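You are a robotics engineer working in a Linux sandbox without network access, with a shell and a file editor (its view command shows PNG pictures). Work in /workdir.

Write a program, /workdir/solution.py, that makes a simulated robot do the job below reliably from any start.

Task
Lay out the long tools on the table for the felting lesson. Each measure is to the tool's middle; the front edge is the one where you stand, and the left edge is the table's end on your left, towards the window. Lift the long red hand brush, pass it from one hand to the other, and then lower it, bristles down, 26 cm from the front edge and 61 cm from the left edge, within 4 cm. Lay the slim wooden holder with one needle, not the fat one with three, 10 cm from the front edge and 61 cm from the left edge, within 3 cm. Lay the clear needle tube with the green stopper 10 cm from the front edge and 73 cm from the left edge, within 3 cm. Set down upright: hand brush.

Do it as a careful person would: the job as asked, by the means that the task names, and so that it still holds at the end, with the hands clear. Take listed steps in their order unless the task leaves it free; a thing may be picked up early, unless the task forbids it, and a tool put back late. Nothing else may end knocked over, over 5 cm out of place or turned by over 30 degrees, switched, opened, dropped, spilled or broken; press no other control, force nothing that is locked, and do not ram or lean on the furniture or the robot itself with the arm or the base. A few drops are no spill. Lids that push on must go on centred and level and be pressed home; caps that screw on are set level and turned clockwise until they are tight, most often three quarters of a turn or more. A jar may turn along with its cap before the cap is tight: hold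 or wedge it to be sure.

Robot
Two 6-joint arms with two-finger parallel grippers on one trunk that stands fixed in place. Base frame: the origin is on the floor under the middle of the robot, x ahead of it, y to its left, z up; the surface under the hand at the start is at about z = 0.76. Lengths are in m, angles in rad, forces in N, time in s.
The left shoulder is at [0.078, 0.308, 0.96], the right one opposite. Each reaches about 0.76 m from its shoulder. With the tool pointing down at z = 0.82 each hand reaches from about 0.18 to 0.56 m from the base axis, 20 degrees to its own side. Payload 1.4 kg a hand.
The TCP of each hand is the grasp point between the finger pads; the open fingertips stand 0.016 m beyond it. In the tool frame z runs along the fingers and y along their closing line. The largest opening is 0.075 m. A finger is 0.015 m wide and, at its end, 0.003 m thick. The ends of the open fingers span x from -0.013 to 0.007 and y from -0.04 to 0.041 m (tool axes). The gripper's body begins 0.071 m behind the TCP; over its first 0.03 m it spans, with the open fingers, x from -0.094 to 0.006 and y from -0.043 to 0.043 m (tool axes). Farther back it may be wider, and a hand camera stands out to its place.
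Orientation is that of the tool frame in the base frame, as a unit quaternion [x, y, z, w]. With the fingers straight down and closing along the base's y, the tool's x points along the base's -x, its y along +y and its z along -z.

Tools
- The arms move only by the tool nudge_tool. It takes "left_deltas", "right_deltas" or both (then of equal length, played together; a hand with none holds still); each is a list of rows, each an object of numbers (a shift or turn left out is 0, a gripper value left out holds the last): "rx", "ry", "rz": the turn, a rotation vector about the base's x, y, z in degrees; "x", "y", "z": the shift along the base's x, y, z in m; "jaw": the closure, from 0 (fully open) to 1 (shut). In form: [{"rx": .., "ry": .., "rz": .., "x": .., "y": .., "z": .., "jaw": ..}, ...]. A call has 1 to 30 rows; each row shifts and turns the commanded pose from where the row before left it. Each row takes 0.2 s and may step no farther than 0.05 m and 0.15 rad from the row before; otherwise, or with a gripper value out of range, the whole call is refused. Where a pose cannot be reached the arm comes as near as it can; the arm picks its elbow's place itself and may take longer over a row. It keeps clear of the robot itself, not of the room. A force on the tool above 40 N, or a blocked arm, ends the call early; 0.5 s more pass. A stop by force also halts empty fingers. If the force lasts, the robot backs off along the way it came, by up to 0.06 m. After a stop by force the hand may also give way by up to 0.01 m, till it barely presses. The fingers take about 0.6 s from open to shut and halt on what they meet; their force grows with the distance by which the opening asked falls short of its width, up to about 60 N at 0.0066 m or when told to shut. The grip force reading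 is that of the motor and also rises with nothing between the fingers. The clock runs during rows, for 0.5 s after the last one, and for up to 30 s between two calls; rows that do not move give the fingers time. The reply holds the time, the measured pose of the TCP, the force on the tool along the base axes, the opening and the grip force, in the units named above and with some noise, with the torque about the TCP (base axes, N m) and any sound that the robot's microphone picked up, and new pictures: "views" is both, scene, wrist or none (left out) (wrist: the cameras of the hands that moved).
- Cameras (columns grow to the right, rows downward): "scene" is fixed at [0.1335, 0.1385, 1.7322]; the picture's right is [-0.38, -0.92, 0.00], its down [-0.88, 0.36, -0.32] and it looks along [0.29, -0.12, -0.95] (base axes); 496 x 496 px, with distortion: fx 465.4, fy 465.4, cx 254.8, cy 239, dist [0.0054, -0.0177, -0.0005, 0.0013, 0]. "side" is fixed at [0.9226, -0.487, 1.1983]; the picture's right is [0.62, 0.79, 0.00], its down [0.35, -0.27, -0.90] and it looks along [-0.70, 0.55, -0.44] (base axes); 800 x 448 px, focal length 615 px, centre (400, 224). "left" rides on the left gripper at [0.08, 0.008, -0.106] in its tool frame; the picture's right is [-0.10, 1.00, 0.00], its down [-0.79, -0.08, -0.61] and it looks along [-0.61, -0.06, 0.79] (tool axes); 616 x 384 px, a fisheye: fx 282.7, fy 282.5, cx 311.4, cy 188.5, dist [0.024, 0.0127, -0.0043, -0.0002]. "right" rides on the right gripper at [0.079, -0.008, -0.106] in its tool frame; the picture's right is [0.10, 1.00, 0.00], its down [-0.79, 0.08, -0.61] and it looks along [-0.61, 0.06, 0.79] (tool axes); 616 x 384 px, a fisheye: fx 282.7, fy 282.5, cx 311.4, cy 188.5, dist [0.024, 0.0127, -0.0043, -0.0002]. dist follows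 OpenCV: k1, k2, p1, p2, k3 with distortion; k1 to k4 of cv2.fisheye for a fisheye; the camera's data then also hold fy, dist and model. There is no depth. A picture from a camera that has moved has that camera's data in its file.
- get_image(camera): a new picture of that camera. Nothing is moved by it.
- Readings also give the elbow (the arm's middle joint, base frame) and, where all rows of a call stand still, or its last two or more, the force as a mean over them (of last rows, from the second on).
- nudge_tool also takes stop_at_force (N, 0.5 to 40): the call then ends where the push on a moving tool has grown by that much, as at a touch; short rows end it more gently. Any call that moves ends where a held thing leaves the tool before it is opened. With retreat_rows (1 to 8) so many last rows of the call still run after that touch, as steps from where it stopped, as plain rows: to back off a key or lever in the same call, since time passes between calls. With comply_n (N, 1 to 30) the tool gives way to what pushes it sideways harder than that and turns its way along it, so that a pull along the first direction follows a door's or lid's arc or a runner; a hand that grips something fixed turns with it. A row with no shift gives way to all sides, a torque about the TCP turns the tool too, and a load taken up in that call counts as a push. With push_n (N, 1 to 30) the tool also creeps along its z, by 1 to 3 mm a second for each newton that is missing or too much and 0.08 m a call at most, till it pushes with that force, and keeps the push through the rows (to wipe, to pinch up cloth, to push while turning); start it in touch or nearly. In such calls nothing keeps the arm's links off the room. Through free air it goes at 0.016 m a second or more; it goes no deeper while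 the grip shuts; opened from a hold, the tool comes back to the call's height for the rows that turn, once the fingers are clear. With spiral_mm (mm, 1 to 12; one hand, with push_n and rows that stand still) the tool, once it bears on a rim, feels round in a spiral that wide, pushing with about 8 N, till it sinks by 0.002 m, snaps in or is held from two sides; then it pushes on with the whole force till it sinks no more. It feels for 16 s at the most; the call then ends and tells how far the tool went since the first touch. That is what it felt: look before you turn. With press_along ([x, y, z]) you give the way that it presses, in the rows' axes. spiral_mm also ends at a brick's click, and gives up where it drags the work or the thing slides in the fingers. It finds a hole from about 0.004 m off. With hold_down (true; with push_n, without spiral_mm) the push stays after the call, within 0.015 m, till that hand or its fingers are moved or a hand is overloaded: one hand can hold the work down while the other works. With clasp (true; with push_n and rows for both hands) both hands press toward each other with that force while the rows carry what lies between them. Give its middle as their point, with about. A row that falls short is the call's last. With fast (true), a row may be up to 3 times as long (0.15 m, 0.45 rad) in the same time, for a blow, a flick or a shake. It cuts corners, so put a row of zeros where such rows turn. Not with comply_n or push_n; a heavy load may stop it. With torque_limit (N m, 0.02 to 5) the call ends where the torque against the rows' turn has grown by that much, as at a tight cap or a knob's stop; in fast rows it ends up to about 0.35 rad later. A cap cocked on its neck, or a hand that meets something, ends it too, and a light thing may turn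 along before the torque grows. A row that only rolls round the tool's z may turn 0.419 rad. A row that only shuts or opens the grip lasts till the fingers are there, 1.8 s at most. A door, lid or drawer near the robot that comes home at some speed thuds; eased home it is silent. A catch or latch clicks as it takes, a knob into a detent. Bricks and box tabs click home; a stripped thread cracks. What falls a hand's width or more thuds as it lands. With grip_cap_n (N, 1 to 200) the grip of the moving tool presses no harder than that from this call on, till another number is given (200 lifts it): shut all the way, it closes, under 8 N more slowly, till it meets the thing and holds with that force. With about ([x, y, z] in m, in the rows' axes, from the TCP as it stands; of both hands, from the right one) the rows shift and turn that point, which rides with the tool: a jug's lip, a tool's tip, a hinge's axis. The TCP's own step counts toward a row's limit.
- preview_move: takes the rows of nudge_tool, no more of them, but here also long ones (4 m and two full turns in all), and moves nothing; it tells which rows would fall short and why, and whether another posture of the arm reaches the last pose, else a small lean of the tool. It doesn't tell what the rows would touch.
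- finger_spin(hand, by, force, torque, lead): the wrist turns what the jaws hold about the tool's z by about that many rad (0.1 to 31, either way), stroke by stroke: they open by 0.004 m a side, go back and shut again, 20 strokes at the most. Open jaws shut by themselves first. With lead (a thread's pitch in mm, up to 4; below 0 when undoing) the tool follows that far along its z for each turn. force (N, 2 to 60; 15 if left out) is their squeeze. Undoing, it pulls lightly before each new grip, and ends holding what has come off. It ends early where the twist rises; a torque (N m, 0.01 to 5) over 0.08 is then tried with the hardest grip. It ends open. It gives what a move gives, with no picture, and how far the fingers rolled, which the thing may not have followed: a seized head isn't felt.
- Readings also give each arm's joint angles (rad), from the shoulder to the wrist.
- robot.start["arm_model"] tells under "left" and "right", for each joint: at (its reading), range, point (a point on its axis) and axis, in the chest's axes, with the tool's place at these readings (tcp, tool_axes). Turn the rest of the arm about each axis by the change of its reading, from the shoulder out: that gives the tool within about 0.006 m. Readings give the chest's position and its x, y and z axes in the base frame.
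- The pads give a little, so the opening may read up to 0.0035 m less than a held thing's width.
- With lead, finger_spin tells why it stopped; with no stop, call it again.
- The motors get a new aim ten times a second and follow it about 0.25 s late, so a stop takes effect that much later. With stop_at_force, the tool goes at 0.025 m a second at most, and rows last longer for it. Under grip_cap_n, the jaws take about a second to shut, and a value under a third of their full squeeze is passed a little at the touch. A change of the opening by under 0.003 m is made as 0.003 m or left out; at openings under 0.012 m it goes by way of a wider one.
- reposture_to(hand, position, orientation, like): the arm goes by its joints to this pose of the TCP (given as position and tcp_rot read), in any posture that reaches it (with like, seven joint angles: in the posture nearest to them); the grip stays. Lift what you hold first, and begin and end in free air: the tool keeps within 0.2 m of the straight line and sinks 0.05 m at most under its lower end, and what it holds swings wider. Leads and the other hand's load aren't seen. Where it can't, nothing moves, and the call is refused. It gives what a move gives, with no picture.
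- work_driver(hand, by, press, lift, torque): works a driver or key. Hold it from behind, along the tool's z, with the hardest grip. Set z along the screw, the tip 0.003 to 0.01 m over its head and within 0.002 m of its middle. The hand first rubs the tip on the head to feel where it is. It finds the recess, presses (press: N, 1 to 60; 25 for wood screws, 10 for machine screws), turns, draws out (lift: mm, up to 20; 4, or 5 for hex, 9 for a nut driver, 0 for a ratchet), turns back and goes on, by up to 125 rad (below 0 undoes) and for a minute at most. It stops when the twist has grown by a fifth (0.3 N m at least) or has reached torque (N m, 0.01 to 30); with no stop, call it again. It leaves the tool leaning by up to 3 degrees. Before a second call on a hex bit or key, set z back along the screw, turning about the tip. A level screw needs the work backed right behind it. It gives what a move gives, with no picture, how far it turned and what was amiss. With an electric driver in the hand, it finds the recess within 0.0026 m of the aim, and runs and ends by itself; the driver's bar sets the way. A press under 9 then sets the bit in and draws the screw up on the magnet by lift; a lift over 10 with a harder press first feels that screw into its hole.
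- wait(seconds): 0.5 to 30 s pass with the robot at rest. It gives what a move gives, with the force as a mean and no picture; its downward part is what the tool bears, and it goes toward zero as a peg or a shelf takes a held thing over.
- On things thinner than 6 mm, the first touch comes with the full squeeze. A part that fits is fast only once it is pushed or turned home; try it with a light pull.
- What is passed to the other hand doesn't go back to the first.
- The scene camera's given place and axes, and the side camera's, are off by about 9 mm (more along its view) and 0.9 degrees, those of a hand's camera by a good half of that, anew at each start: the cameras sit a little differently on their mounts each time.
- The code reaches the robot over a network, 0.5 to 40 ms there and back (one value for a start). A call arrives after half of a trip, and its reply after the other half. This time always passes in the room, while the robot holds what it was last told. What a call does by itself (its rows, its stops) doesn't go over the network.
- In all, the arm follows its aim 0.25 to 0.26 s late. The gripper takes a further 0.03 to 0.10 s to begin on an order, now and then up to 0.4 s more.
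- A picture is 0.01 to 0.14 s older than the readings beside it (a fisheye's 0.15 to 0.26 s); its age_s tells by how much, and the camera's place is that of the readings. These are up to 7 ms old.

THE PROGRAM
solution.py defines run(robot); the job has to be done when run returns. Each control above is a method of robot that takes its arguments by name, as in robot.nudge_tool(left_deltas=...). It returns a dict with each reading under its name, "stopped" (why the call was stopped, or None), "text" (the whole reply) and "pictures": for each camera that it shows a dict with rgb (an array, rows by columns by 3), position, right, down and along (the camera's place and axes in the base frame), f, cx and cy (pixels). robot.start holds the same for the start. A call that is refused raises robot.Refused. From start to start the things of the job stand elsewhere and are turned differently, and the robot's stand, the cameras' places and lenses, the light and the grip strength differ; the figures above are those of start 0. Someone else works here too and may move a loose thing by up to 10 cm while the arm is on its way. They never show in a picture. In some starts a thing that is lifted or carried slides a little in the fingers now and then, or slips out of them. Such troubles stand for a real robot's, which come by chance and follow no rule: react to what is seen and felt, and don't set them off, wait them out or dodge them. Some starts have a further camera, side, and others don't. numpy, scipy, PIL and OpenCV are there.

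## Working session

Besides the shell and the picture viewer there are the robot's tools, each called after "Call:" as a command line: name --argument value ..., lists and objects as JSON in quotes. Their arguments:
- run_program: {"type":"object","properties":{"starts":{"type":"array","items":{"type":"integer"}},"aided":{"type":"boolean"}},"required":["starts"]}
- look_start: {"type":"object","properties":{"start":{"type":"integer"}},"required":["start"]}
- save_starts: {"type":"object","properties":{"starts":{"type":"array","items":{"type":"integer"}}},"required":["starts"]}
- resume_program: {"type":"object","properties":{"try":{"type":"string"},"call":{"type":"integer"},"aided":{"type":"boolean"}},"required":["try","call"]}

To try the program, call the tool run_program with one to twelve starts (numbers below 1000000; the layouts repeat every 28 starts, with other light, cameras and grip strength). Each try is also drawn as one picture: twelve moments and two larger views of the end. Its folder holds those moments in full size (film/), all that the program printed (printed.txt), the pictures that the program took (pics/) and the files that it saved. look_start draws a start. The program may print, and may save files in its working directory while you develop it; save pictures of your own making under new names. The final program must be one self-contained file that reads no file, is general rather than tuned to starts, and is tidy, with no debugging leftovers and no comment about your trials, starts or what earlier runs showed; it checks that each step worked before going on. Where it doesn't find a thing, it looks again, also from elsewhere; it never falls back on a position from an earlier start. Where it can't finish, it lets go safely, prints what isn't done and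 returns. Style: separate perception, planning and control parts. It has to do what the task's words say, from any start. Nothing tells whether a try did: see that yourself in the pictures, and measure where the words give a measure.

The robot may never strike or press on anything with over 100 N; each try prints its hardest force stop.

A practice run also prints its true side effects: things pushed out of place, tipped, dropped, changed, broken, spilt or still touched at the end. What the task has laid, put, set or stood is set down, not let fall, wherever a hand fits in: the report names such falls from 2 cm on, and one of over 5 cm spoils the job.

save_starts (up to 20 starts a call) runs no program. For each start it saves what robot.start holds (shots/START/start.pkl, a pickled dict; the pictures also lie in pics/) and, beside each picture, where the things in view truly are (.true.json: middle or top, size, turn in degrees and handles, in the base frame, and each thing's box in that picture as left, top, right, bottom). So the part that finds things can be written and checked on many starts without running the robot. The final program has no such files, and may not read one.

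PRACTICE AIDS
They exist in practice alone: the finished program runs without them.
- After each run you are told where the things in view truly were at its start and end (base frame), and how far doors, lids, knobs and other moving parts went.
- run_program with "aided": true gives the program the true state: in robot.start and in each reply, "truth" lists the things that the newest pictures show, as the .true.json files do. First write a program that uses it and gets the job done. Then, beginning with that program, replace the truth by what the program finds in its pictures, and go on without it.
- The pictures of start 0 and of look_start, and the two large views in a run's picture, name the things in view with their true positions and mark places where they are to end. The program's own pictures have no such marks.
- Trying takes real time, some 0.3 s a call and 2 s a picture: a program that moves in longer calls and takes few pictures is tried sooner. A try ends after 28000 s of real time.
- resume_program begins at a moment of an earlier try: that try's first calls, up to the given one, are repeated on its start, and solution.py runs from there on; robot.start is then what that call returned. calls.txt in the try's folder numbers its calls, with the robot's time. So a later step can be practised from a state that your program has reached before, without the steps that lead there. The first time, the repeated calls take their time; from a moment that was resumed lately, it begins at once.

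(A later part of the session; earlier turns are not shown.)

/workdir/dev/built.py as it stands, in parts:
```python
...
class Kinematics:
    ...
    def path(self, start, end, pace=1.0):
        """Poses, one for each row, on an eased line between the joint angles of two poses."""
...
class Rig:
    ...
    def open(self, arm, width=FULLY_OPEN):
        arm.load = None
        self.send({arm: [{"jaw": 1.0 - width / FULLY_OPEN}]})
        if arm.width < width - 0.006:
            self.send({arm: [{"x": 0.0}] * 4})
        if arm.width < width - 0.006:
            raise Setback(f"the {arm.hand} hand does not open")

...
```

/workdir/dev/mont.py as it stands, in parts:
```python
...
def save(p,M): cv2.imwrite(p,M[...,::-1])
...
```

Call:
run_program --starts '[551637,433063,352632,236882,53866,396136,629742,572943,559504,62031]'

```text
start 551637: the program ran to its end; ended at 214 s after 116 calls; force stops 0; side effects: none; picture: runs/042_start551637/film.png
truly, at the start (base frame, m): hand brush middle [0.518, 0.098, 0.799], turned 69.0 degrees; craft table top [0.78, -0.15, 0.76], turned -90.0 degrees; slim wooden needle holder middle [0.38, -0.26, 0.766], turned 0.0 degrees; spare needle tube middle [0.476, -0.251, 0.769], turned -90.0 degrees; needle tube stopper middle [0.43, -0.251, 0.769], turned -90.0 degrees; needle peg middle [0.379, -0.304, 0.766], turned 0.0 degrees; spare felting needle middle [0.478, -0.249, 0.764], turned -90.0 degrees; spare felting needle middle [0.478, -0.251, 0.765], turned -89.0 degrees; kitchen scale tare button middle [0.614, 0.435, 0.779], slid to -0.0 (shut 0.0, open 0.002); lilac wool tuft middle [0.617, 0.35, 0.771]; tool drawer middle [0.499, 0.27, 0.664], slid to 0.0 (shut 0.0, open 0.3); punch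 cap middle [0.639, -0.277, 0.775], turned -85.0 degrees; clear needle guard middle [0.668, -0.095, 0.786], slid to -0.0 (shut 0.0, open 0.022); wooden holder handle middle [0.663, -0.249, 0.773], turned -90.0 degrees; guard lock collar middle [0.676, -0.105, 0.786], turned to -0.0 degrees (shut 0.0, open 60.0); seven-needle felting punch middle [0.694, -0.131, 0.786], turned 36.0 degrees
truly, at the end (base frame, m): hand brush middle [0.549, -0.001, 0.799], turned 100.0 degrees; craft table top [0.78, -0.15, 0.76], turned -90.0 degrees; slim wooden needle holder middle [0.38, -0.003, 0.766], turned 90.0 degrees; spare needle tube middle [0.395, -0.122, 0.769], turned -89.0 degrees; needle tube stopper middle [0.349, -0.123, 0.769], turned -89.0 degrees; spare felting needle middle [0.397, -0.123, 0.765], turned -89.0 degrees; spare felting needle middle [0.397, -0.12, 0.764], turned -89.0 degrees; kitchen scale tare button middle [0.614, 0.435, 0.779], slid to -0.0 (shut 0.0, open 0.002); lilac wool tuft middle [0.617, 0.35, 0.771]; notions drawer middle [0.499, -0.57, 0.664], slid to 0.0 (shut 0.0, open 0.3); punch cap middle [0.639, -0.277, 0.775], turned -85.0 degrees; tool drawer middle [0.499, 0.27, 0.664], slid to 0.0 (shut 0.0, open 0.3)
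truly, parts that move: kitchen scale tare button slides from 0 (shut) to 2 (open) mm: -0 at the start, -0 to -0 on the way, -0 at the end; tool drawer slides from 0 (shut) to 300 (open) mm: 0 at the start, 0 to 0 on the way, 0 at the end; clear needle guard slides from 0 (shut) to 22 (open) mm: -0 at the start, -0 to -0 on the way, -0 at the end; guard lock collar turns from 0 (shut) to 60 (open) degrees: -0 at the start, -0 to -0 on the way, -0 at the end; notions drawer slides from 0 (shut) to 300 (open) mm: 0 at the start, 0 to 0 on the way, 0 at the end
Done: all three tools were seen in their places.

start 433063: the program ran to its end; ended at 225 s after 117 calls; force stops 0; side effects: none; picture: runs/042_start433063/film.png
truly, at the start (base frame, m): hand brush middle [0.313, 0.306, 0.799], turned -125.0 degrees; craft table top [0.73, -0.1, 0.76], turned -90.0 degrees; slim wooden needle holder middle [0.33, -0.21, 0.766], turned 0.0 degrees; spare needle tube middle [0.426, -0.201, 0.769], turned -90.0 degrees; needle tube stopper middle [0.38, -0.201, 0.769], turned -90.0 degrees; needle peg middle [0.329, -0.254, 0.766], turned 0.0 degrees; short felting needle middle [0.33, -0.275, 0.766], turned 0.0 degrees; spare felting needle middle [0.428, -0.199, 0.764], turned -90.0 degrees; spare felting needle middle [0.428, -0.201, 0.765], turned -89.0 degrees; punch cap middle [0.589, -0.227, 0.775], turned -85.0 degrees; wooden holder handle middle [0.613, -0.199, 0.773], turned -90.0 degrees; clear needle guard middle [0.618, -0.045, 0.786], slid to -0.0 (shut 0.0, open 0.022); guard lock collar middle [0.626, -0.055, 0.786], turned to -0.0 degrees (shut 0.0, open 60.0); seven-needle felting punch middle [0.644, -0.081, 0.786], turned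 36.0 degrees; wooden three-needle holder middle [0.645, -0.199, 0.773], turned -90.0 degrees; leather thumb guard middle [0.659, -0.236, 0.764]
truly, at the end (base frame, m): hand brush middle [0.504, 0.051, 0.799], turned 80.0 degrees; craft table top [0.73, -0.1, 0.76], turned -90.0 degrees; slim wooden needle holder middle [0.331, 0.049, 0.766], turned 90.0 degrees; spare needle tube middle [0.346, -0.07, 0.769], turned -89.0 degrees; kitchen scale tare button middle [0.564, 0.485, 0.779], slid to -0.0 (shut 0.0, open 0.002); lilac wool tuft middle [0.567, 0.4, 0.771]; needle tube stopper middle [0.3, -0.07, 0.769], turned -89.0 degrees; spare felting needle middle [0.348, -0.071, 0.765], turned -89.0 degrees; spare felting needle middle [0.348, -0.068, 0.764], turned -89.0 degrees; punch cap middle [0.589, -0.227, 0.775], turned -85.0 degrees; white foam block middle [0.627, -0.353, 0.77]; yellow wool tuft middle [0.621, 0.33, 0.769]
truly, parts that move: clear needle guard slides from 0 (shut) to 22 (open) mm: -0 at the start, -0 to -0 on the way, -0 at the end; guard lock collar turns from 0 (shut) to 60 (open) degrees: -0 at the start, -0 to -0 on the way, -0 at the end; kitchen scale tare button slides from 0 (shut) to 2 (open) mm: -0 at the start, -0 to -0 on the way, -0 at the end; tool drawer slides from 0 (shut) to 300 (open) mm: 0 at the start, 0 to 0 on the way, 0 at the end
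Done: all three tools were seen in their places.

start 352632: the program ran to its end; ended at 214 s after 116 calls; force stops 0; side effects: none; picture: runs/042_start352632/film.png
truly, at the start (base frame, m): hand brush middle [0.472, 0.147, 0.799], turned -52.0 degrees; craft table top [0.78, -0.15, 0.76], turned -90.0 degrees; slim wooden needle holder middle [0.38, -0.26, 0.766], turned 0.0 degrees; spare needle tube middle [0.476, -0.251, 0.769], turned -90.0 degrees; needle tube stopper middle [0.43, -0.251, 0.769], turned -90.0 degrees; needle peg middle [0.379, -0.304, 0.766], turned 0.0 degrees; short felting needle middle [0.38, -0.325, 0.766], turned 0.0 degrees; spare felting needle middle [0.478, -0.249, 0.764], turned -90.0 degrees; spare felting needle middle [0.478, -0.251, 0.765], turned -89.0 degrees; punch cap middle [0.639, -0.277, 0.775], turned -85.0 degrees; wooden holder handle middle [0.663, -0.249, 0.773], turned -90.0 degrees; kitchen scale tare button middle [0.614, 0.435, 0.779], slid to -0.0 (shut 0.0, open 0.002); clear needle guard middle [0.668, -0.095, 0.786], slid to -0.0 (shut 0.0, open 0.022); guard lock collar middle [0.676, -0.105, 0.786], turned to -0.0 degrees (shut 0.0, open 60.0); lilac wool tuft middle [0.617, 0.35, 0.771]; tool drawer middle [0.499, 0.27, 0.664], slid to 0.0 (shut 0.0, open 0.3)
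truly, at the end (base frame, m): hand brush middle [0.55, 0.001, 0.799], turned -100.0 degrees; craft table top [0.78, -0.15, 0.76], turned -90.0 degrees; slim wooden needle holder middle [0.379, 0.003, 0.766], turned 90.0 degrees; spare needle tube middle [0.394, -0.117, 0.769], turned -90.0 degrees; needle tube stopper middle [0.348, -0.118, 0.769], turned -90.0 degrees; spare felting needle middle [0.396, -0.117, 0.765], turned -89.0 degrees; spare felting needle middle [0.396, -0.115, 0.764], turned -89.0 degrees; kitchen scale tare button middle [0.614, 0.435, 0.779], slid to -0.0 (shut 0.0, open 0.002); lilac wool tuft middle [0.617, 0.35, 0.771]; punch cap middle [0.639, -0.277, 0.775], turned -85.0 degrees; notions drawer middle [0.499, -0.57, 0.664], slid to 0.0 (shut 0.0, open 0.3); tool drawer middle [0.499, 0.27, 0.664], slid to 0.0 (shut 0.0, open 0.3)
truly, parts that move: kitchen scale tare button slides from 0 (shut) to 2 (open) mm: -0 at the start, -0 to -0 on the way, -0 at the end; clear needle guard slides from 0 (shut) to 22 (open) mm: -0 at the start, -0 to -0 on the way, -0 at the end; guard lock collar turns from 0 (shut) to 60 (open) degrees: -0 at the start, -0 to -0 on the way, -0 at the end; tool drawer slides from 0 (shut) to 300 (open) mm: 0 at the start, 0 to 0 on the way, 0 at the end; notions drawer slides from 0 (shut) to 300 (open) mm: 0 at the start, 0 to 0 on the way, 0 at the end
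Done: all three tools were seen in their places.

start 236882: the program ran to its end; ended at 231 s after 131 calls; force stops 0; side effects: none; picture: runs/042_start236882/film.png
truly, at the start (base frame, m): hand brush middle [0.566, 0.06, 0.799], turned 176.0 degrees; craft table top [0.83, -0.1, 0.76], turned -90.0 degrees; slim wooden needle holder middle [0.43, -0.21, 0.766], turned 0.0 degrees; spare needle tube middle [0.526, -0.201, 0.769], turned -90.0 degrees; needle peg middle [0.429, -0.254, 0.766], turned 0.0 degrees; needle tube stopper middle [0.48, -0.201, 0.769], turned -90.0 degrees; spare felting needle middle [0.528, -0.199, 0.764], turned -90.0 degrees; spare felting needle middle [0.528, -0.201, 0.765], turned -89.0 degrees
truly, at the end (base frame, m): hand brush middle [0.602, 0.052, 0.799], turned -70.0 degrees; craft table top [0.83, -0.1, 0.76], turned -90.0 degrees; slim wooden needle holder middle [0.431, 0.053, 0.766], turned 100.0 degrees; spare needle tube middle [0.443, -0.065, 0.769], turned -90.0 degrees; needle tube stopper middle [0.396, -0.066, 0.769], turned -90.0 degrees; spare felting needle middle [0.445, -0.066, 0.765], turned -90.0 degrees; spare felting needle middle [0.445, -0.064, 0.764], turned -89.0 degrees
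truly, parts that move: kitchen scale tare button slides from 0 (shut) to 2 (open) mm: -0 at the start, -0 to -0 on the way, -0 at the end; clear needle guard slides from 0 (shut) to 22 (open) mm: -0 at the start, -0 to -0 on the way, -0 at the end; guard lock collar turns from 0 (shut) to 60 (open) degrees: -0 at the start, -0 to -0 on the way, -0 at the end; tool drawer slides from 0 (shut) to 300 (open) mm: 0 at the start, 0 to 0 on the way, 0 at the end; notions drawer slides from 0 (shut) to 300 (open) mm: 0 at the start, 0 to 0 on the way, 0 at the end
Done: all three tools were seen in their places.

start 53866: the program ran to its end; ended at 227 s after 134 calls; force stops 0; side effects: none; picture: runs/042_start53866/film.png
truly, at the start (base frame, m): hand brush middle [0.501, 0.068, 0.799], turned -112.0 degrees; craft table top [0.78, -0.15, 0.76], turned -90.0 degrees; slim wooden needle holder middle [0.38, -0.26, 0.766], turned 0.0 degrees; spare needle tube middle [0.476, -0.251, 0.769], turned -90.0 degrees; needle peg middle [0.379, -0.304, 0.766], turned 0.0 degrees; needle tube stopper middle [0.43, -0.251, 0.769], turned -90.0 degrees; short felting needle middle [0.38, -0.325, 0.766], turned 0.0 degrees; spare felting needle middle [0.478, -0.251, 0.765], turned -89.0 degrees; spare felting needle middle [0.478, -0.249, 0.764], turned -90.0 degrees; punch cap middle [0.639, -0.277, 0.775], turned -85.0 degrees; wooden holder handle middle [0.663, -0.249, 0.773], turned -90.0 degrees; wooden three-needle holder middle [0.695, -0.249, 0.773], turned -90.0 degrees; clear needle guard middle [0.668, -0.095, 0.786], slid to -0.0 (shut 0.0, open 0.022); guard lock collar middle [0.676, -0.105, 0.786], turned to -0.0 degrees (shut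 0.0, open 60.0); white foam block middle [0.677, -0.403, 0.77]; kitchen scale tare button middle [0.614, 0.435, 0.779], slid to -0.0 (shut 0.0, open 0.002)
truly, at the end (base frame, m): hand brush middle [0.553, -0.004, 0.799], turned -80.0 degrees; craft table top [0.78, -0.15, 0.76], turned -90.0 degrees; slim wooden needle holder middle [0.379, -0.003, 0.766], turned 90.0 degrees; spare needle tube middle [0.393, -0.124, 0.769], turned -90.0 degrees; needle tube stopper middle [0.346, -0.124, 0.769], turned -90.0 degrees; spare felting needle middle [0.394, -0.125, 0.765], turned -90.0 degrees; spare felting needle middle [0.394, -0.123, 0.764], turned -90.0 degrees; kitchen scale tare button middle [0.614, 0.435, 0.779], slid to -0.0 (shut 0.0, open 0.002); lilac wool tuft middle [0.617, 0.35, 0.771]; notions drawer middle [0.499, -0.57, 0.664], slid to 0.0 (shut 0.0, open 0.3); punch cap middle [0.639, -0.277, 0.775], turned -85.0 degrees
truly, parts that move: clear needle guard slides from 0 (shut) to 22 (open) mm: -0 at the start, -0 to -0 on the way, -0 at the end; guard lock collar turns from 0 (shut) to 60 (open) degrees: -0 at the start, -0 to -0 on the way, -0 at the end; kitchen scale tare button slides from 0 (shut) to 2 (open) mm: -0 at the start, -0 to -0 on the way, -0 at the end; tool drawer slides from 0 (shut) to 300 (open) mm: 0 at the start, 0 to 0 on the way, 0 at the end; notions drawer slides from 0 (shut) to 300 (open) mm: 0 at the start, 0 to 0 on the way, 0 at the end
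Done: all three tools were seen in their places.

start 396136: the program ran to its end; ended at 231 s after 134 calls; force stops 0; side effects: none; picture: runs/042_start396136/film.png
truly, at the start (base frame, m): hand brush middle [0.397, 0.231, 0.799], turned -4.0 degrees; craft table top [0.78, -0.1, 0.76], turned -90.0 degrees; slim wooden needle holder middle [0.38, -0.21, 0.766], turned 0.0 degrees; spare needle tube middle [0.476, -0.201, 0.769], turned -90.0 degrees; needle tube stopper middle [0.43, -0.201, 0.769], turned -90.0 degrees; needle peg middle [0.379, -0.254, 0.766], turned 0.0 degrees; spare felting needle middle [0.478, -0.199, 0.764], turned -90.0 degrees; spare felting needle middle [0.478, -0.201, 0.765], turned -89.0 degrees; kitchen scale tare button middle [0.614, 0.485, 0.779], slid to -0.0 (shut 0.0, open 0.002); tool drawer middle [0.499, 0.32, 0.664], slid to 0.0 (shut 0.0, open 0.3); lilac wool tuft middle [0.617, 0.4, 0.771]; punch cap middle [0.639, -0.227, 0.775], turned -85.0 degrees; wooden holder handle middle [0.663, -0.199, 0.773], turned -90.0 degrees; clear needle guard middle [0.668, -0.045, 0.786], slid to -0.0 (shut 0.0, open 0.022); guard lock collar middle [0.676, -0.055, 0.786], turned to -0.0 degrees (shut 0.0, open 60.0)
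truly, at the end (base frame, m): hand brush middle [0.549, 0.05, 0.799], turned -100.0 degrees; craft table top [0.78, -0.1, 0.76], turned -90.0 degrees; slim wooden needle holder middle [0.381, 0.052, 0.766], turned 90.0 degrees; spare needle tube middle [0.393, -0.069, 0.769], turned -90.0 degrees; kitchen scale tare button middle [0.614, 0.485, 0.779], slid to -0.0 (shut 0.0, open 0.002); needle tube stopper middle [0.346, -0.07, 0.769], turned -90.0 degrees; lilac wool tuft middle [0.617, 0.4, 0.771]; notions drawer middle [0.499, -0.52, 0.664], slid to 0.0 (shut 0.0, open 0.3); tool drawer middle [0.499, 0.32, 0.664], slid to 0.0 (shut 0.0, open 0.3); spare felting needle middle [0.394, -0.07, 0.765], turned -90.0 degrees; spare felting needle middle [0.394, -0.067, 0.764], turned -89.0 degrees
truly, parts that move: kitchen scale tare button slides from 0 (shut) to 2 (open) mm: -0 at the start, -0 to -0 on the way, -0 at the end; tool drawer slides from 0 (shut) to 300 (open) mm: 0 at the start, 0 to 0 on the way, 0 at the end; clear needle guard slides from 0 (shut) to 22 (open) mm: -0 at the start, -0 to -0 on the way, -0 at the end; guard lock collar turns from 0 (shut) to 60 (open) degrees: -0 at the start, -0 to -0 on the way, -0 at the end; notions drawer slides from 0 (shut) to 300 (open) mm: 0 at the start, 0 to 0 on the way, 0 at the end
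Done: all three tools were seen in their places.

start 629742: the program ran to its end; ended at 215 s after 118 calls; force stops 0; side effects: none; picture: runs/042_start629742/film.png
truly, at the start (base frame, m): hand brush middle [0.501, 0.068, 0.799], turned -112.0 degrees; craft table top [0.78, -0.15, 0.76], turned -90.0 degrees; slim wooden needle holder middle [0.38, -0.26, 0.766], turned 0.0 degrees; spare needle tube middle [0.476, -0.251, 0.769], turned -90.0 degrees; needle peg middle [0.379, -0.304, 0.766], turned 0.0 degrees; needle tube stopper middle [0.43, -0.251, 0.769], turned -90.0 degrees; spare felting needle middle [0.478, -0.251, 0.765], turned -89.0 degrees; spare felting needle middle [0.478, -0.249, 0.764], turned -90.0 degrees; punch cap middle [0.639, -0.277, 0.775], turned -85.0 degrees; kitchen scale tare button middle [0.614, 0.435, 0.779], slid to -0.0 (shut 0.0, open 0.002); wooden holder handle middle [0.663, -0.249, 0.773], turned -90.0 degrees; lilac wool tuft middle [0.617, 0.35, 0.771]; tool drawer middle [0.499, 0.27, 0.664], slid to 0.0 (shut 0.0, open 0.3); white foam block middle [0.677, -0.403, 0.77]; wooden three-needle holder middle [0.695, -0.249, 0.773], turned -90.0 degrees; leather thumb guard middle [0.709, -0.287, 0.764]
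truly, at the end (base frame, m): hand brush middle [0.551, -0.001, 0.799], turned -80.0 degrees; craft table top [0.78, -0.15, 0.76], turned -90.0 degrees; slim wooden needle holder middle [0.379, -0.001, 0.766], turned 90.0 degrees; spare needle tube middle [0.397, -0.119, 0.769], turned -89.0 degrees; needle tube stopper middle [0.351, -0.12, 0.769], turned -89.0 degrees; spare felting needle middle [0.399, -0.119, 0.765], turned -88.0 degrees; spare felting needle middle [0.399, -0.116, 0.764], turned -88.0 degrees; kitchen scale tare button middle [0.614, 0.435, 0.779], slid to -0.0 (shut 0.0, open 0.002); lilac wool tuft middle [0.617, 0.35, 0.771]; notions drawer middle [0.499, -0.57, 0.664], slid to 0.0 (shut 0.0, open 0.3); punch cap middle [0.639, -0.277, 0.775], turned -85.0 degrees; tool drawer middle [0.499, 0.27, 0.664], slid to 0.0 (shut 0.0, open 0.3)
truly, parts that move: kitchen scale tare button slides from 0 (shut) to 2 (open) mm: -0 at the start, -0 to -0 on the way, -0 at the end; tool drawer slides from 0 (shut) to 300 (open) mm: 0 at the start, 0 to 0 on the way, 0 at the end; notions drawer slides from 0 (shut) to 300 (open) mm: 0 at the start, 0 to 0 on the way, 0 at the end; clear needle guard slides from 0 (shut) to 22 (open) mm: -0 at the start, -0 to -0 on the way, -0 at the end; guard lock collar turns from 0 (shut) to 60 (open) degrees: -0 at the start, -0 to -0 on the way, -0 at the end
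Done: all three tools were seen in their places.

start 572943: the program ran to its end; ended at 218 s after 118 calls; force stops 0; side effects: none; picture: runs/042_start572943/film.png
truly, at the start (base frame, m): hand brush middle [0.405, 0.274, 0.799], turned -36.0 degrees; craft table top [0.73, -0.1, 0.76], turned -90.0 degrees; slim wooden needle holder middle [0.33, -0.21, 0.766], turned 0.0 degrees; spare needle tube middle [0.426, -0.201, 0.769], turned -90.0 degrees; needle tube stopper middle [0.38, -0.201, 0.769], turned -90.0 degrees; needle peg middle [0.329, -0.254, 0.766], turned 0.0 degrees; short felting needle middle [0.33, -0.275, 0.766], turned 0.0 degrees; spare felting needle middle [0.428, -0.199, 0.764], turned -90.0 degrees; spare felting needle middle [0.428, -0.201, 0.765], turned -89.0 degrees; punch cap middle [0.589, -0.227, 0.775], turned -85.0 degrees; wooden holder handle middle [0.613, -0.199, 0.773], turned -90.0 degrees; clear needle guard middle [0.618, -0.045, 0.786], slid to -0.0 (shut 0.0, open 0.022); guard lock collar middle [0.626, -0.055, 0.786], turned to -0.0 degrees (shut 0.0, open 60.0); seven-needle felting punch middle [0.644, -0.081, 0.786], turned 36.0 degrees; wooden three-needle holder middle [0.645, -0.199, 0.773], turned -90.0 degrees
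truly, at the end (base frame, m): hand brush middle [0.503, 0.042, 0.799], turned -100.0 degrees; craft table top [0.73, -0.1, 0.76], turned -90.0 degrees; slim wooden needle holder middle [0.328, 0.046, 0.766], turned 90.0 degrees; spare needle tube middle [0.344, -0.074, 0.769], turned -90.0 degrees; kitchen scale tare button middle [0.564, 0.485, 0.779], slid to -0.0 (shut 0.0, open 0.002); lilac wool tuft middle [0.567, 0.4, 0.771]; needle tube stopper middle [0.298, -0.074, 0.769], turned -90.0 degrees; spare felting needle middle [0.346, -0.074, 0.765], turned -89.0 degrees; spare felting needle middle [0.346, -0.072, 0.764], turned -89.0 degrees; white foam block middle [0.627, -0.353, 0.77]; punch cap middle [0.589, -0.227, 0.775], turned -85.0 degrees; yellow wool tuft middle [0.621, 0.33, 0.769]
truly, parts that move: clear needle guard slides from 0 (shut) to 22 (open) mm: -0 at the start, -0 to -0 on the way, -0 at the end; guard lock collar turns from 0 (shut) to 60 (open) degrees: -0 at the start, -0 to -0 on the way, -0 at the end; kitchen scale tare button slides from 0 (shut) to 2 (open) mm: -0 at the start, -0 to -0 on the way, -0 at the end
Done: all three tools were seen in their places.

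start 559504: the program ran to its end; ended at 221 s after 123 calls; force stops 0; side effects: none; picture: runs/042_start559504/film.png
truly, at the start (base frame, m): hand brush middle [0.463, 0.186, 0.799], turned 117.0 degrees; craft table top [0.78, -0.1, 0.76], turned -90.0 degrees; slim wooden needle holder middle [0.38, -0.21, 0.766], turned 0.0 degrees; spare needle tube middle [0.476, -0.201, 0.769], turned -90.0 degrees; needle peg middle [0.379, -0.254, 0.766], turned 0.0 degrees; needle tube stopper middle [0.43, -0.201, 0.769], turned -90.0 degrees; spare felting needle middle [0.478, -0.199, 0.764], turned -90.0 degrees; kitchen scale tare button middle [0.614, 0.485, 0.779], slid to -0.0 (shut 0.0, open 0.002); lilac wool tuft middle [0.617, 0.4, 0.771]; tool drawer middle [0.499, 0.32, 0.664], slid to 0.0 (shut 0.0, open 0.3); kitchen scale middle [0.7, 0.54, 0.769], turned -90.0 degrees; yellow wool tuft middle [0.671, 0.33, 0.769]; punch cap middle [0.639, -0.227, 0.775], turned -85.0 degrees; wooden holder handle middle [0.663, -0.199, 0.773], turned -90.0 degrees
truly, at the end (base frame, m): hand brush middle [0.55, 0.049, 0.799], turned 70.0 degrees; craft table top [0.78, -0.1, 0.76], turned -90.0 degrees; slim wooden needle holder middle [0.378, 0.049, 0.766], turned 90.0 degrees; spare needle tube middle [0.395, -0.069, 0.769], turned -90.0 degrees; kitchen scale tare button middle [0.614, 0.485, 0.779], slid to -0.0 (shut 0.0, open 0.002); needle tube stopper middle [0.348, -0.069, 0.769], turned -90.0 degrees; lilac wool tuft middle [0.617, 0.4, 0.771]; notions drawer middle [0.499, -0.52, 0.664], slid to 0.0 (shut 0.0, open 0.3); spare felting needle middle [0.396, -0.067, 0.764], turned -90.0 degrees; tool drawer middle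 [0.499, 0.32, 0.664], slid to 0.0 (shut 0.0, open 0.3)
truly, parts that move: kitchen scale tare button slides from 0 (shut) to 2 (open) mm: -0 at the start, -0 to -0 on the way, -0 at the end; tool drawer slides from 0 (shut) to 300 (open) mm: 0 at the start, 0 to 0 on the way, 0 at the end; notions drawer slides from 0 (shut) to 300 (open) mm: 0 at the start, 0 to 0 on the way, 0 at the end; clear needle guard slides from 0 (shut) to 22 (open) mm: -0 at the start, -0 to -0 on the way, -0 at the end; guard lock collar turns from 0 (shut) to 60 (open) degrees: -0 at the start, -0 to -0 on the way, -0 at the end
Done: all three tools were seen in their places.

start 62031: the program ran to its end; ended at 221 s after 124 calls; force stops 0; side effects: none; picture: runs/042_start62031/film.png
truly, at the start (base frame, m): hand brush middle [0.525, 0.206, 0.799], turned -54.0 degrees; craft table top [0.83, -0.15, 0.76], turned -90.0 degrees; slim wooden needle holder middle [0.43, -0.26, 0.766], turned 0.0 degrees; spare needle tube middle [0.526, -0.251, 0.769], turned -90.0 degrees; needle peg middle [0.429, -0.304, 0.766], turned 0.0 degrees; short felting needle middle [0.43, -0.325, 0.766], turned 0.0 degrees; needle tube stopper middle [0.48, -0.251, 0.769], turned -90.0 degrees; spare felting needle middle [0.528, -0.249, 0.764], turned -90.0 degrees; spare felting needle middle [0.528, -0.251, 0.765], turned -89.0 degrees; punch cap middle [0.689, -0.277, 0.775], turned -85.0 degrees; wooden holder handle middle [0.713, -0.249, 0.773], turned -90.0 degrees; kitchen scale tare button middle [0.664, 0.435, 0.779], slid to -0.0 (shut 0.0, open 0.002)
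truly, at the end (base frame, m): hand brush middle [0.602, -0.002, 0.799], turned -100.0 degrees; craft table top [0.83, -0.15, 0.76], turned -90.0 degrees; slim wooden needle holder middle [0.426, -0.004, 0.766], turned 90.0 degrees; spare needle tube middle [0.443, -0.126, 0.769], turned -90.0 degrees; needle tube stopper middle [0.396, -0.125, 0.769], turned -90.0 degrees; spare felting needle middle [0.444, -0.127, 0.765], turned -90.0 degrees; spare felting needle middle [0.444, -0.124, 0.764], turned -90.0 degrees
truly, parts that move: kitchen scale tare button slides from 0 (shut) to 2 (open) mm: -0 at the start, -0 to -0 on the way, -0 at the end; clear needle guard slides from 0 (shut) to 22 (open) mm: -0 at the start, -0 to -0 on the way, -0 at the end; guard lock collar turns from 0 (shut) to 60 (open) degrees: -0 at the start, -0 to -0 on the way, -0 at the end; tool drawer slides from 0 (shut) to 300 (open) mm: 0 at the start, 0 to 0 on the way, 0 at the end
Done: all three tools were seen in their places.
```

```bash
cd /workdir && md5sum solution.py && python3 - <<'E'
import numpy as np
rows={551637:((.78,-.15),(.549,-.001),(.38,-.003),(.395,-.122)),
433063:((.73,-.1),(.504,.051),(.331,.049),(.346,-.07)),
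352632:((.78,-.15),(.55,.001),(.379,.003),(.394,-.117)),
236882:((.83,-.1),(.602,.052),(.431,.053),(.443,-.065)),
53866:((.78,-.15),(.553,-.004),(.379,-.003),(.393,-.124)),
396136:((.78,-.1),(.549,.05),(.381,.052),(.393,-.069)),
629742:((.78,-.15),(.551,-.001),(.379,-.001),(.397,-.119)),
572943:((.73,-.1),(.503,.042),(.328,.046),(.344,-.074)),
559504:((.78,-.1),(.55,.049),(.378,.049),(.395,-.069)),
62031:((.83,-.15),(.602,-.002),(.426,-.004),(.443,-.126))}
for s,(t,*p) in rows.items():
    f,l=t[0]-.49,t[1]+.76
    g=[(f+.26,l-.61),(f+.10,l-.61),(f+.10,l-.73)]
    print(s,[round(1000*np.hypot(*np.subtract(a,b))) for a,b in zip(p,g)],'mm')
E
grep -L '^Done' runs/0{39,40,41,42}_*/printed.txt; grep -H -v '^Done' runs/0{39,40,41,42}_*/printed.txt; md5sum runs/0{39,40,41,42}_*/solution.py | cut -c1-32 | sort | uniq -c; sed -n 1,6p runs/042_start62031/calls.txt | cut -c1-260; grep -n jaw runs/042_start62031/calls.txt | cut -c1-220 | head -20
```

```text
62f590bcf90b2207d2cd3d40b62a3927  solution.py
551637 [1, 10, 5] mm
433063 [4, 9, 6] mm
352632 [1, 11, 5] mm
236882 [3, 9, 6] mm
53866 [5, 11, 5] mm
396136 [1, 9, 3] mm
629742 [1, 11, 7] mm
572943 [9, 13, 6] mm
559504 [1, 12, 5] mm
62031 [3, 15, 7] mm
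runs/039_start262981/printed.txt:Setback: the hand brush is not in the right hand.
     42 62f590bcf90b2207d2cd3d40b62a3927
1 2.6 s nudge_tool
2 3.6 s nudge_tool
3 3.6 s get_image
4 6.8 s nudge_tool
5 7.8 s nudge_tool
6 11.8 s nudge_tool
```

View /workdir/runs/042_start62031/film.png

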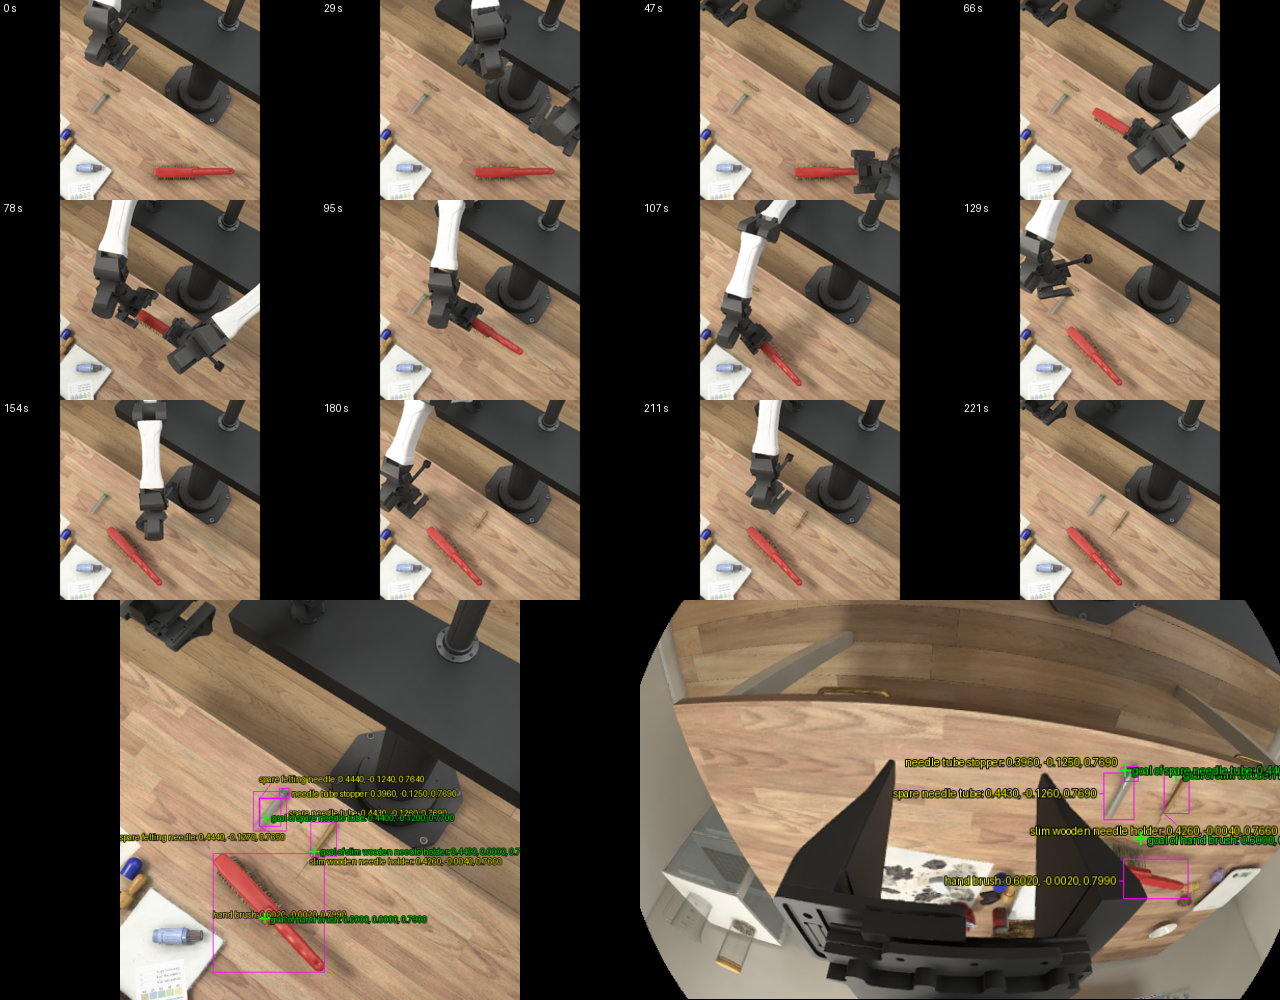

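```bash
cd /workdir && python3 - <<'E'
from PIL import Image, ImageDraw
import glob,os
ds=sorted(glob.glob('runs/042_*'))
W=250
sheet=Image.new('RGB',(W*8,W*5))
for i,d in enumerate(ds):
    fs=sorted(glob.glob(d+'/film/*'))
    if i==0: print([os.path.basename(f) for f in fs])
    for j,k in enumerate((3,4,5,6)):
        im=Image.open(fs[k]).convert('RGB').resize((W,W))
        ImageDraw.Draw(im).text((3,3),d.split('start')[1]+' '+os.path.basename(fs[k]),fill=(255,255,0))
        sheet.paste(im,((i%2)*4*W+j*W,(i//2)*W))
sheet.save('dev/pass_sheet_042.png')
E
```

```text
['00_0s.png', '01_30s.png', '02_47s.png', '03_72s.png', '04_85s.png', '05_102s.png', '06_114s.png', '07_135s.png', '08_163s.png', '09_187s.png', '10_220s.png', '11_231s.png']
```

View /workdir/dev/pass_sheet_042.png

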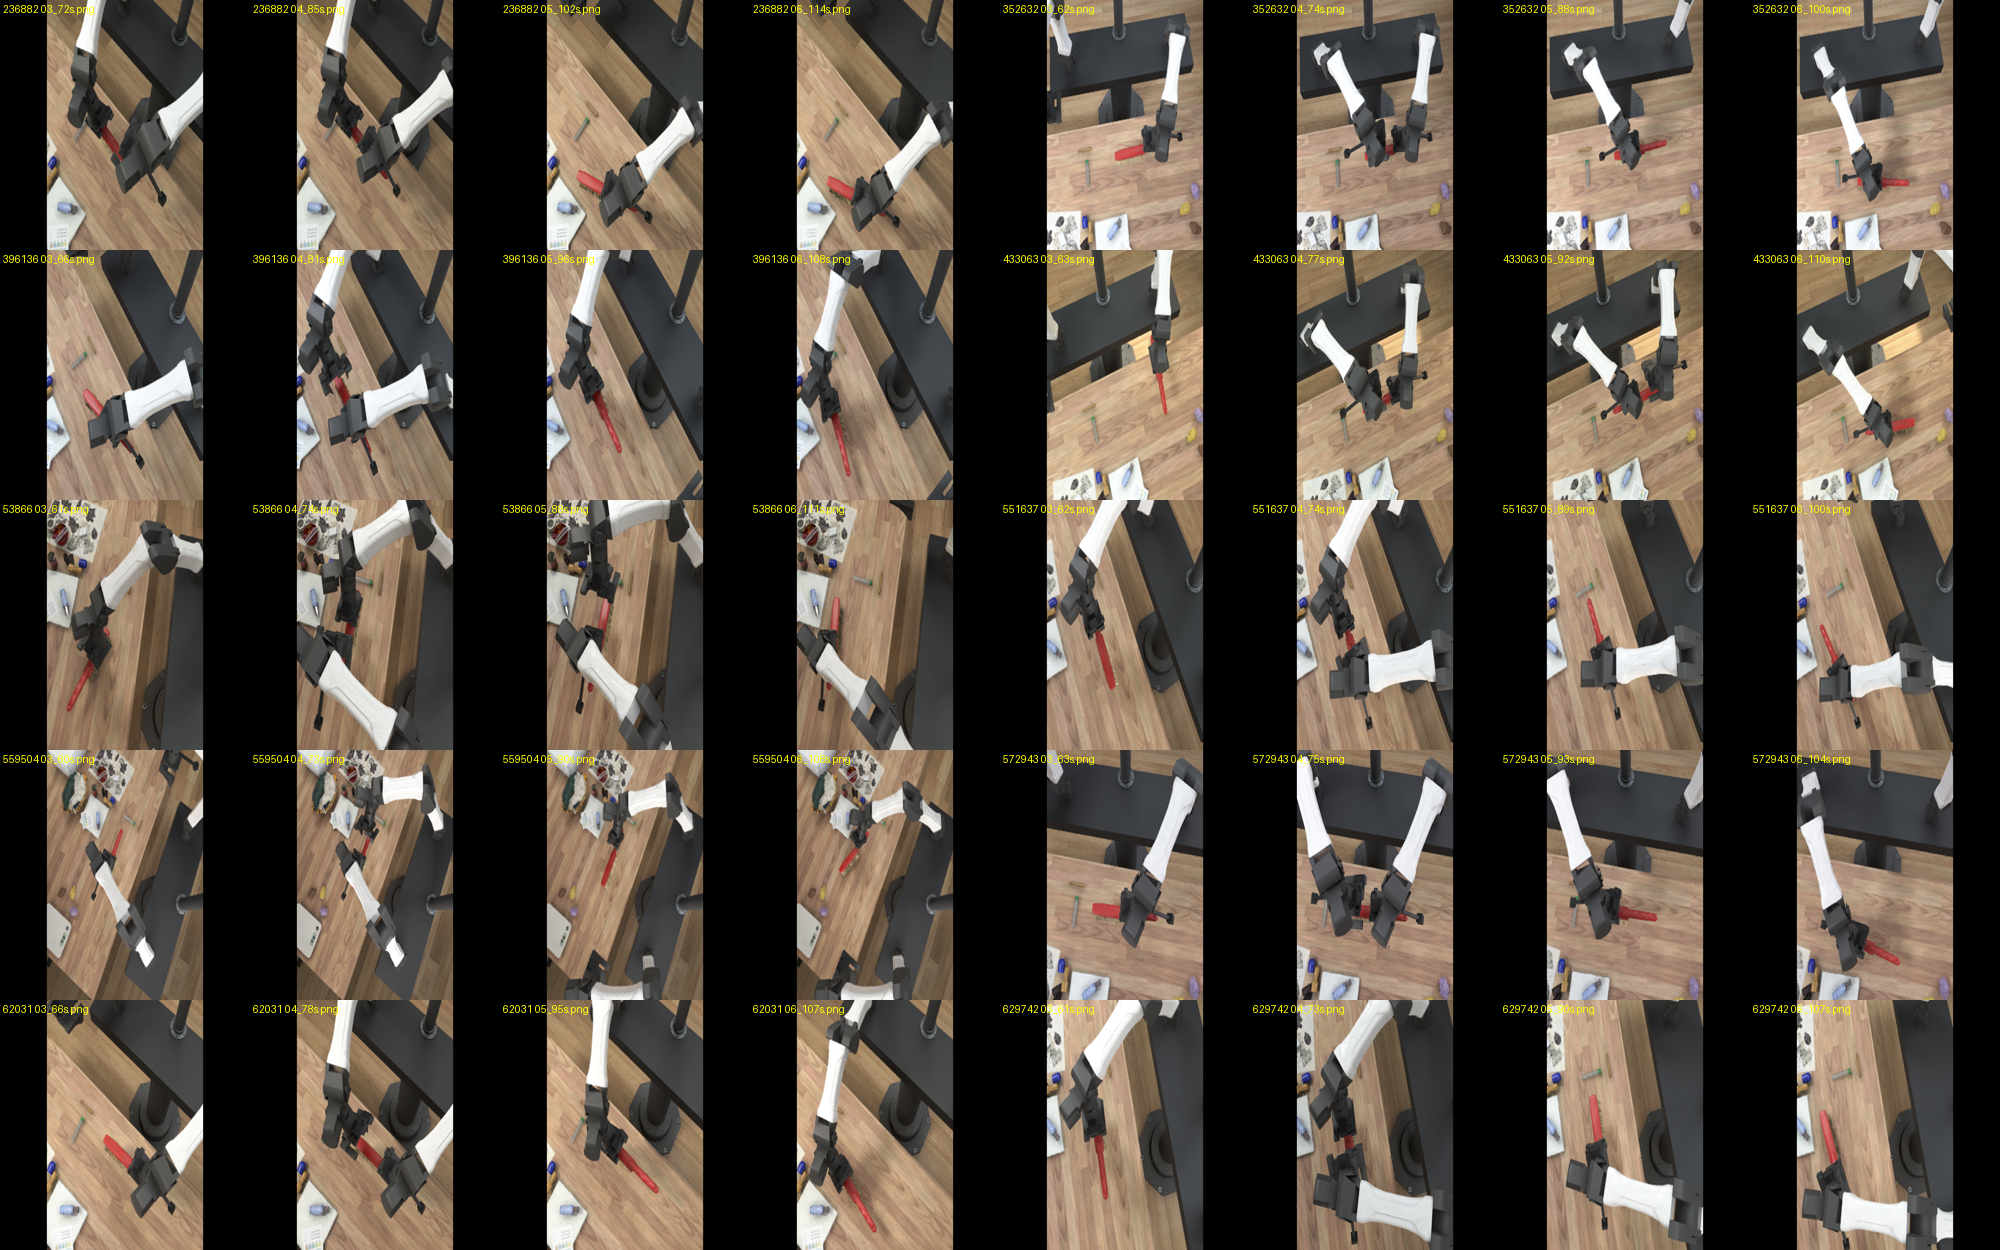

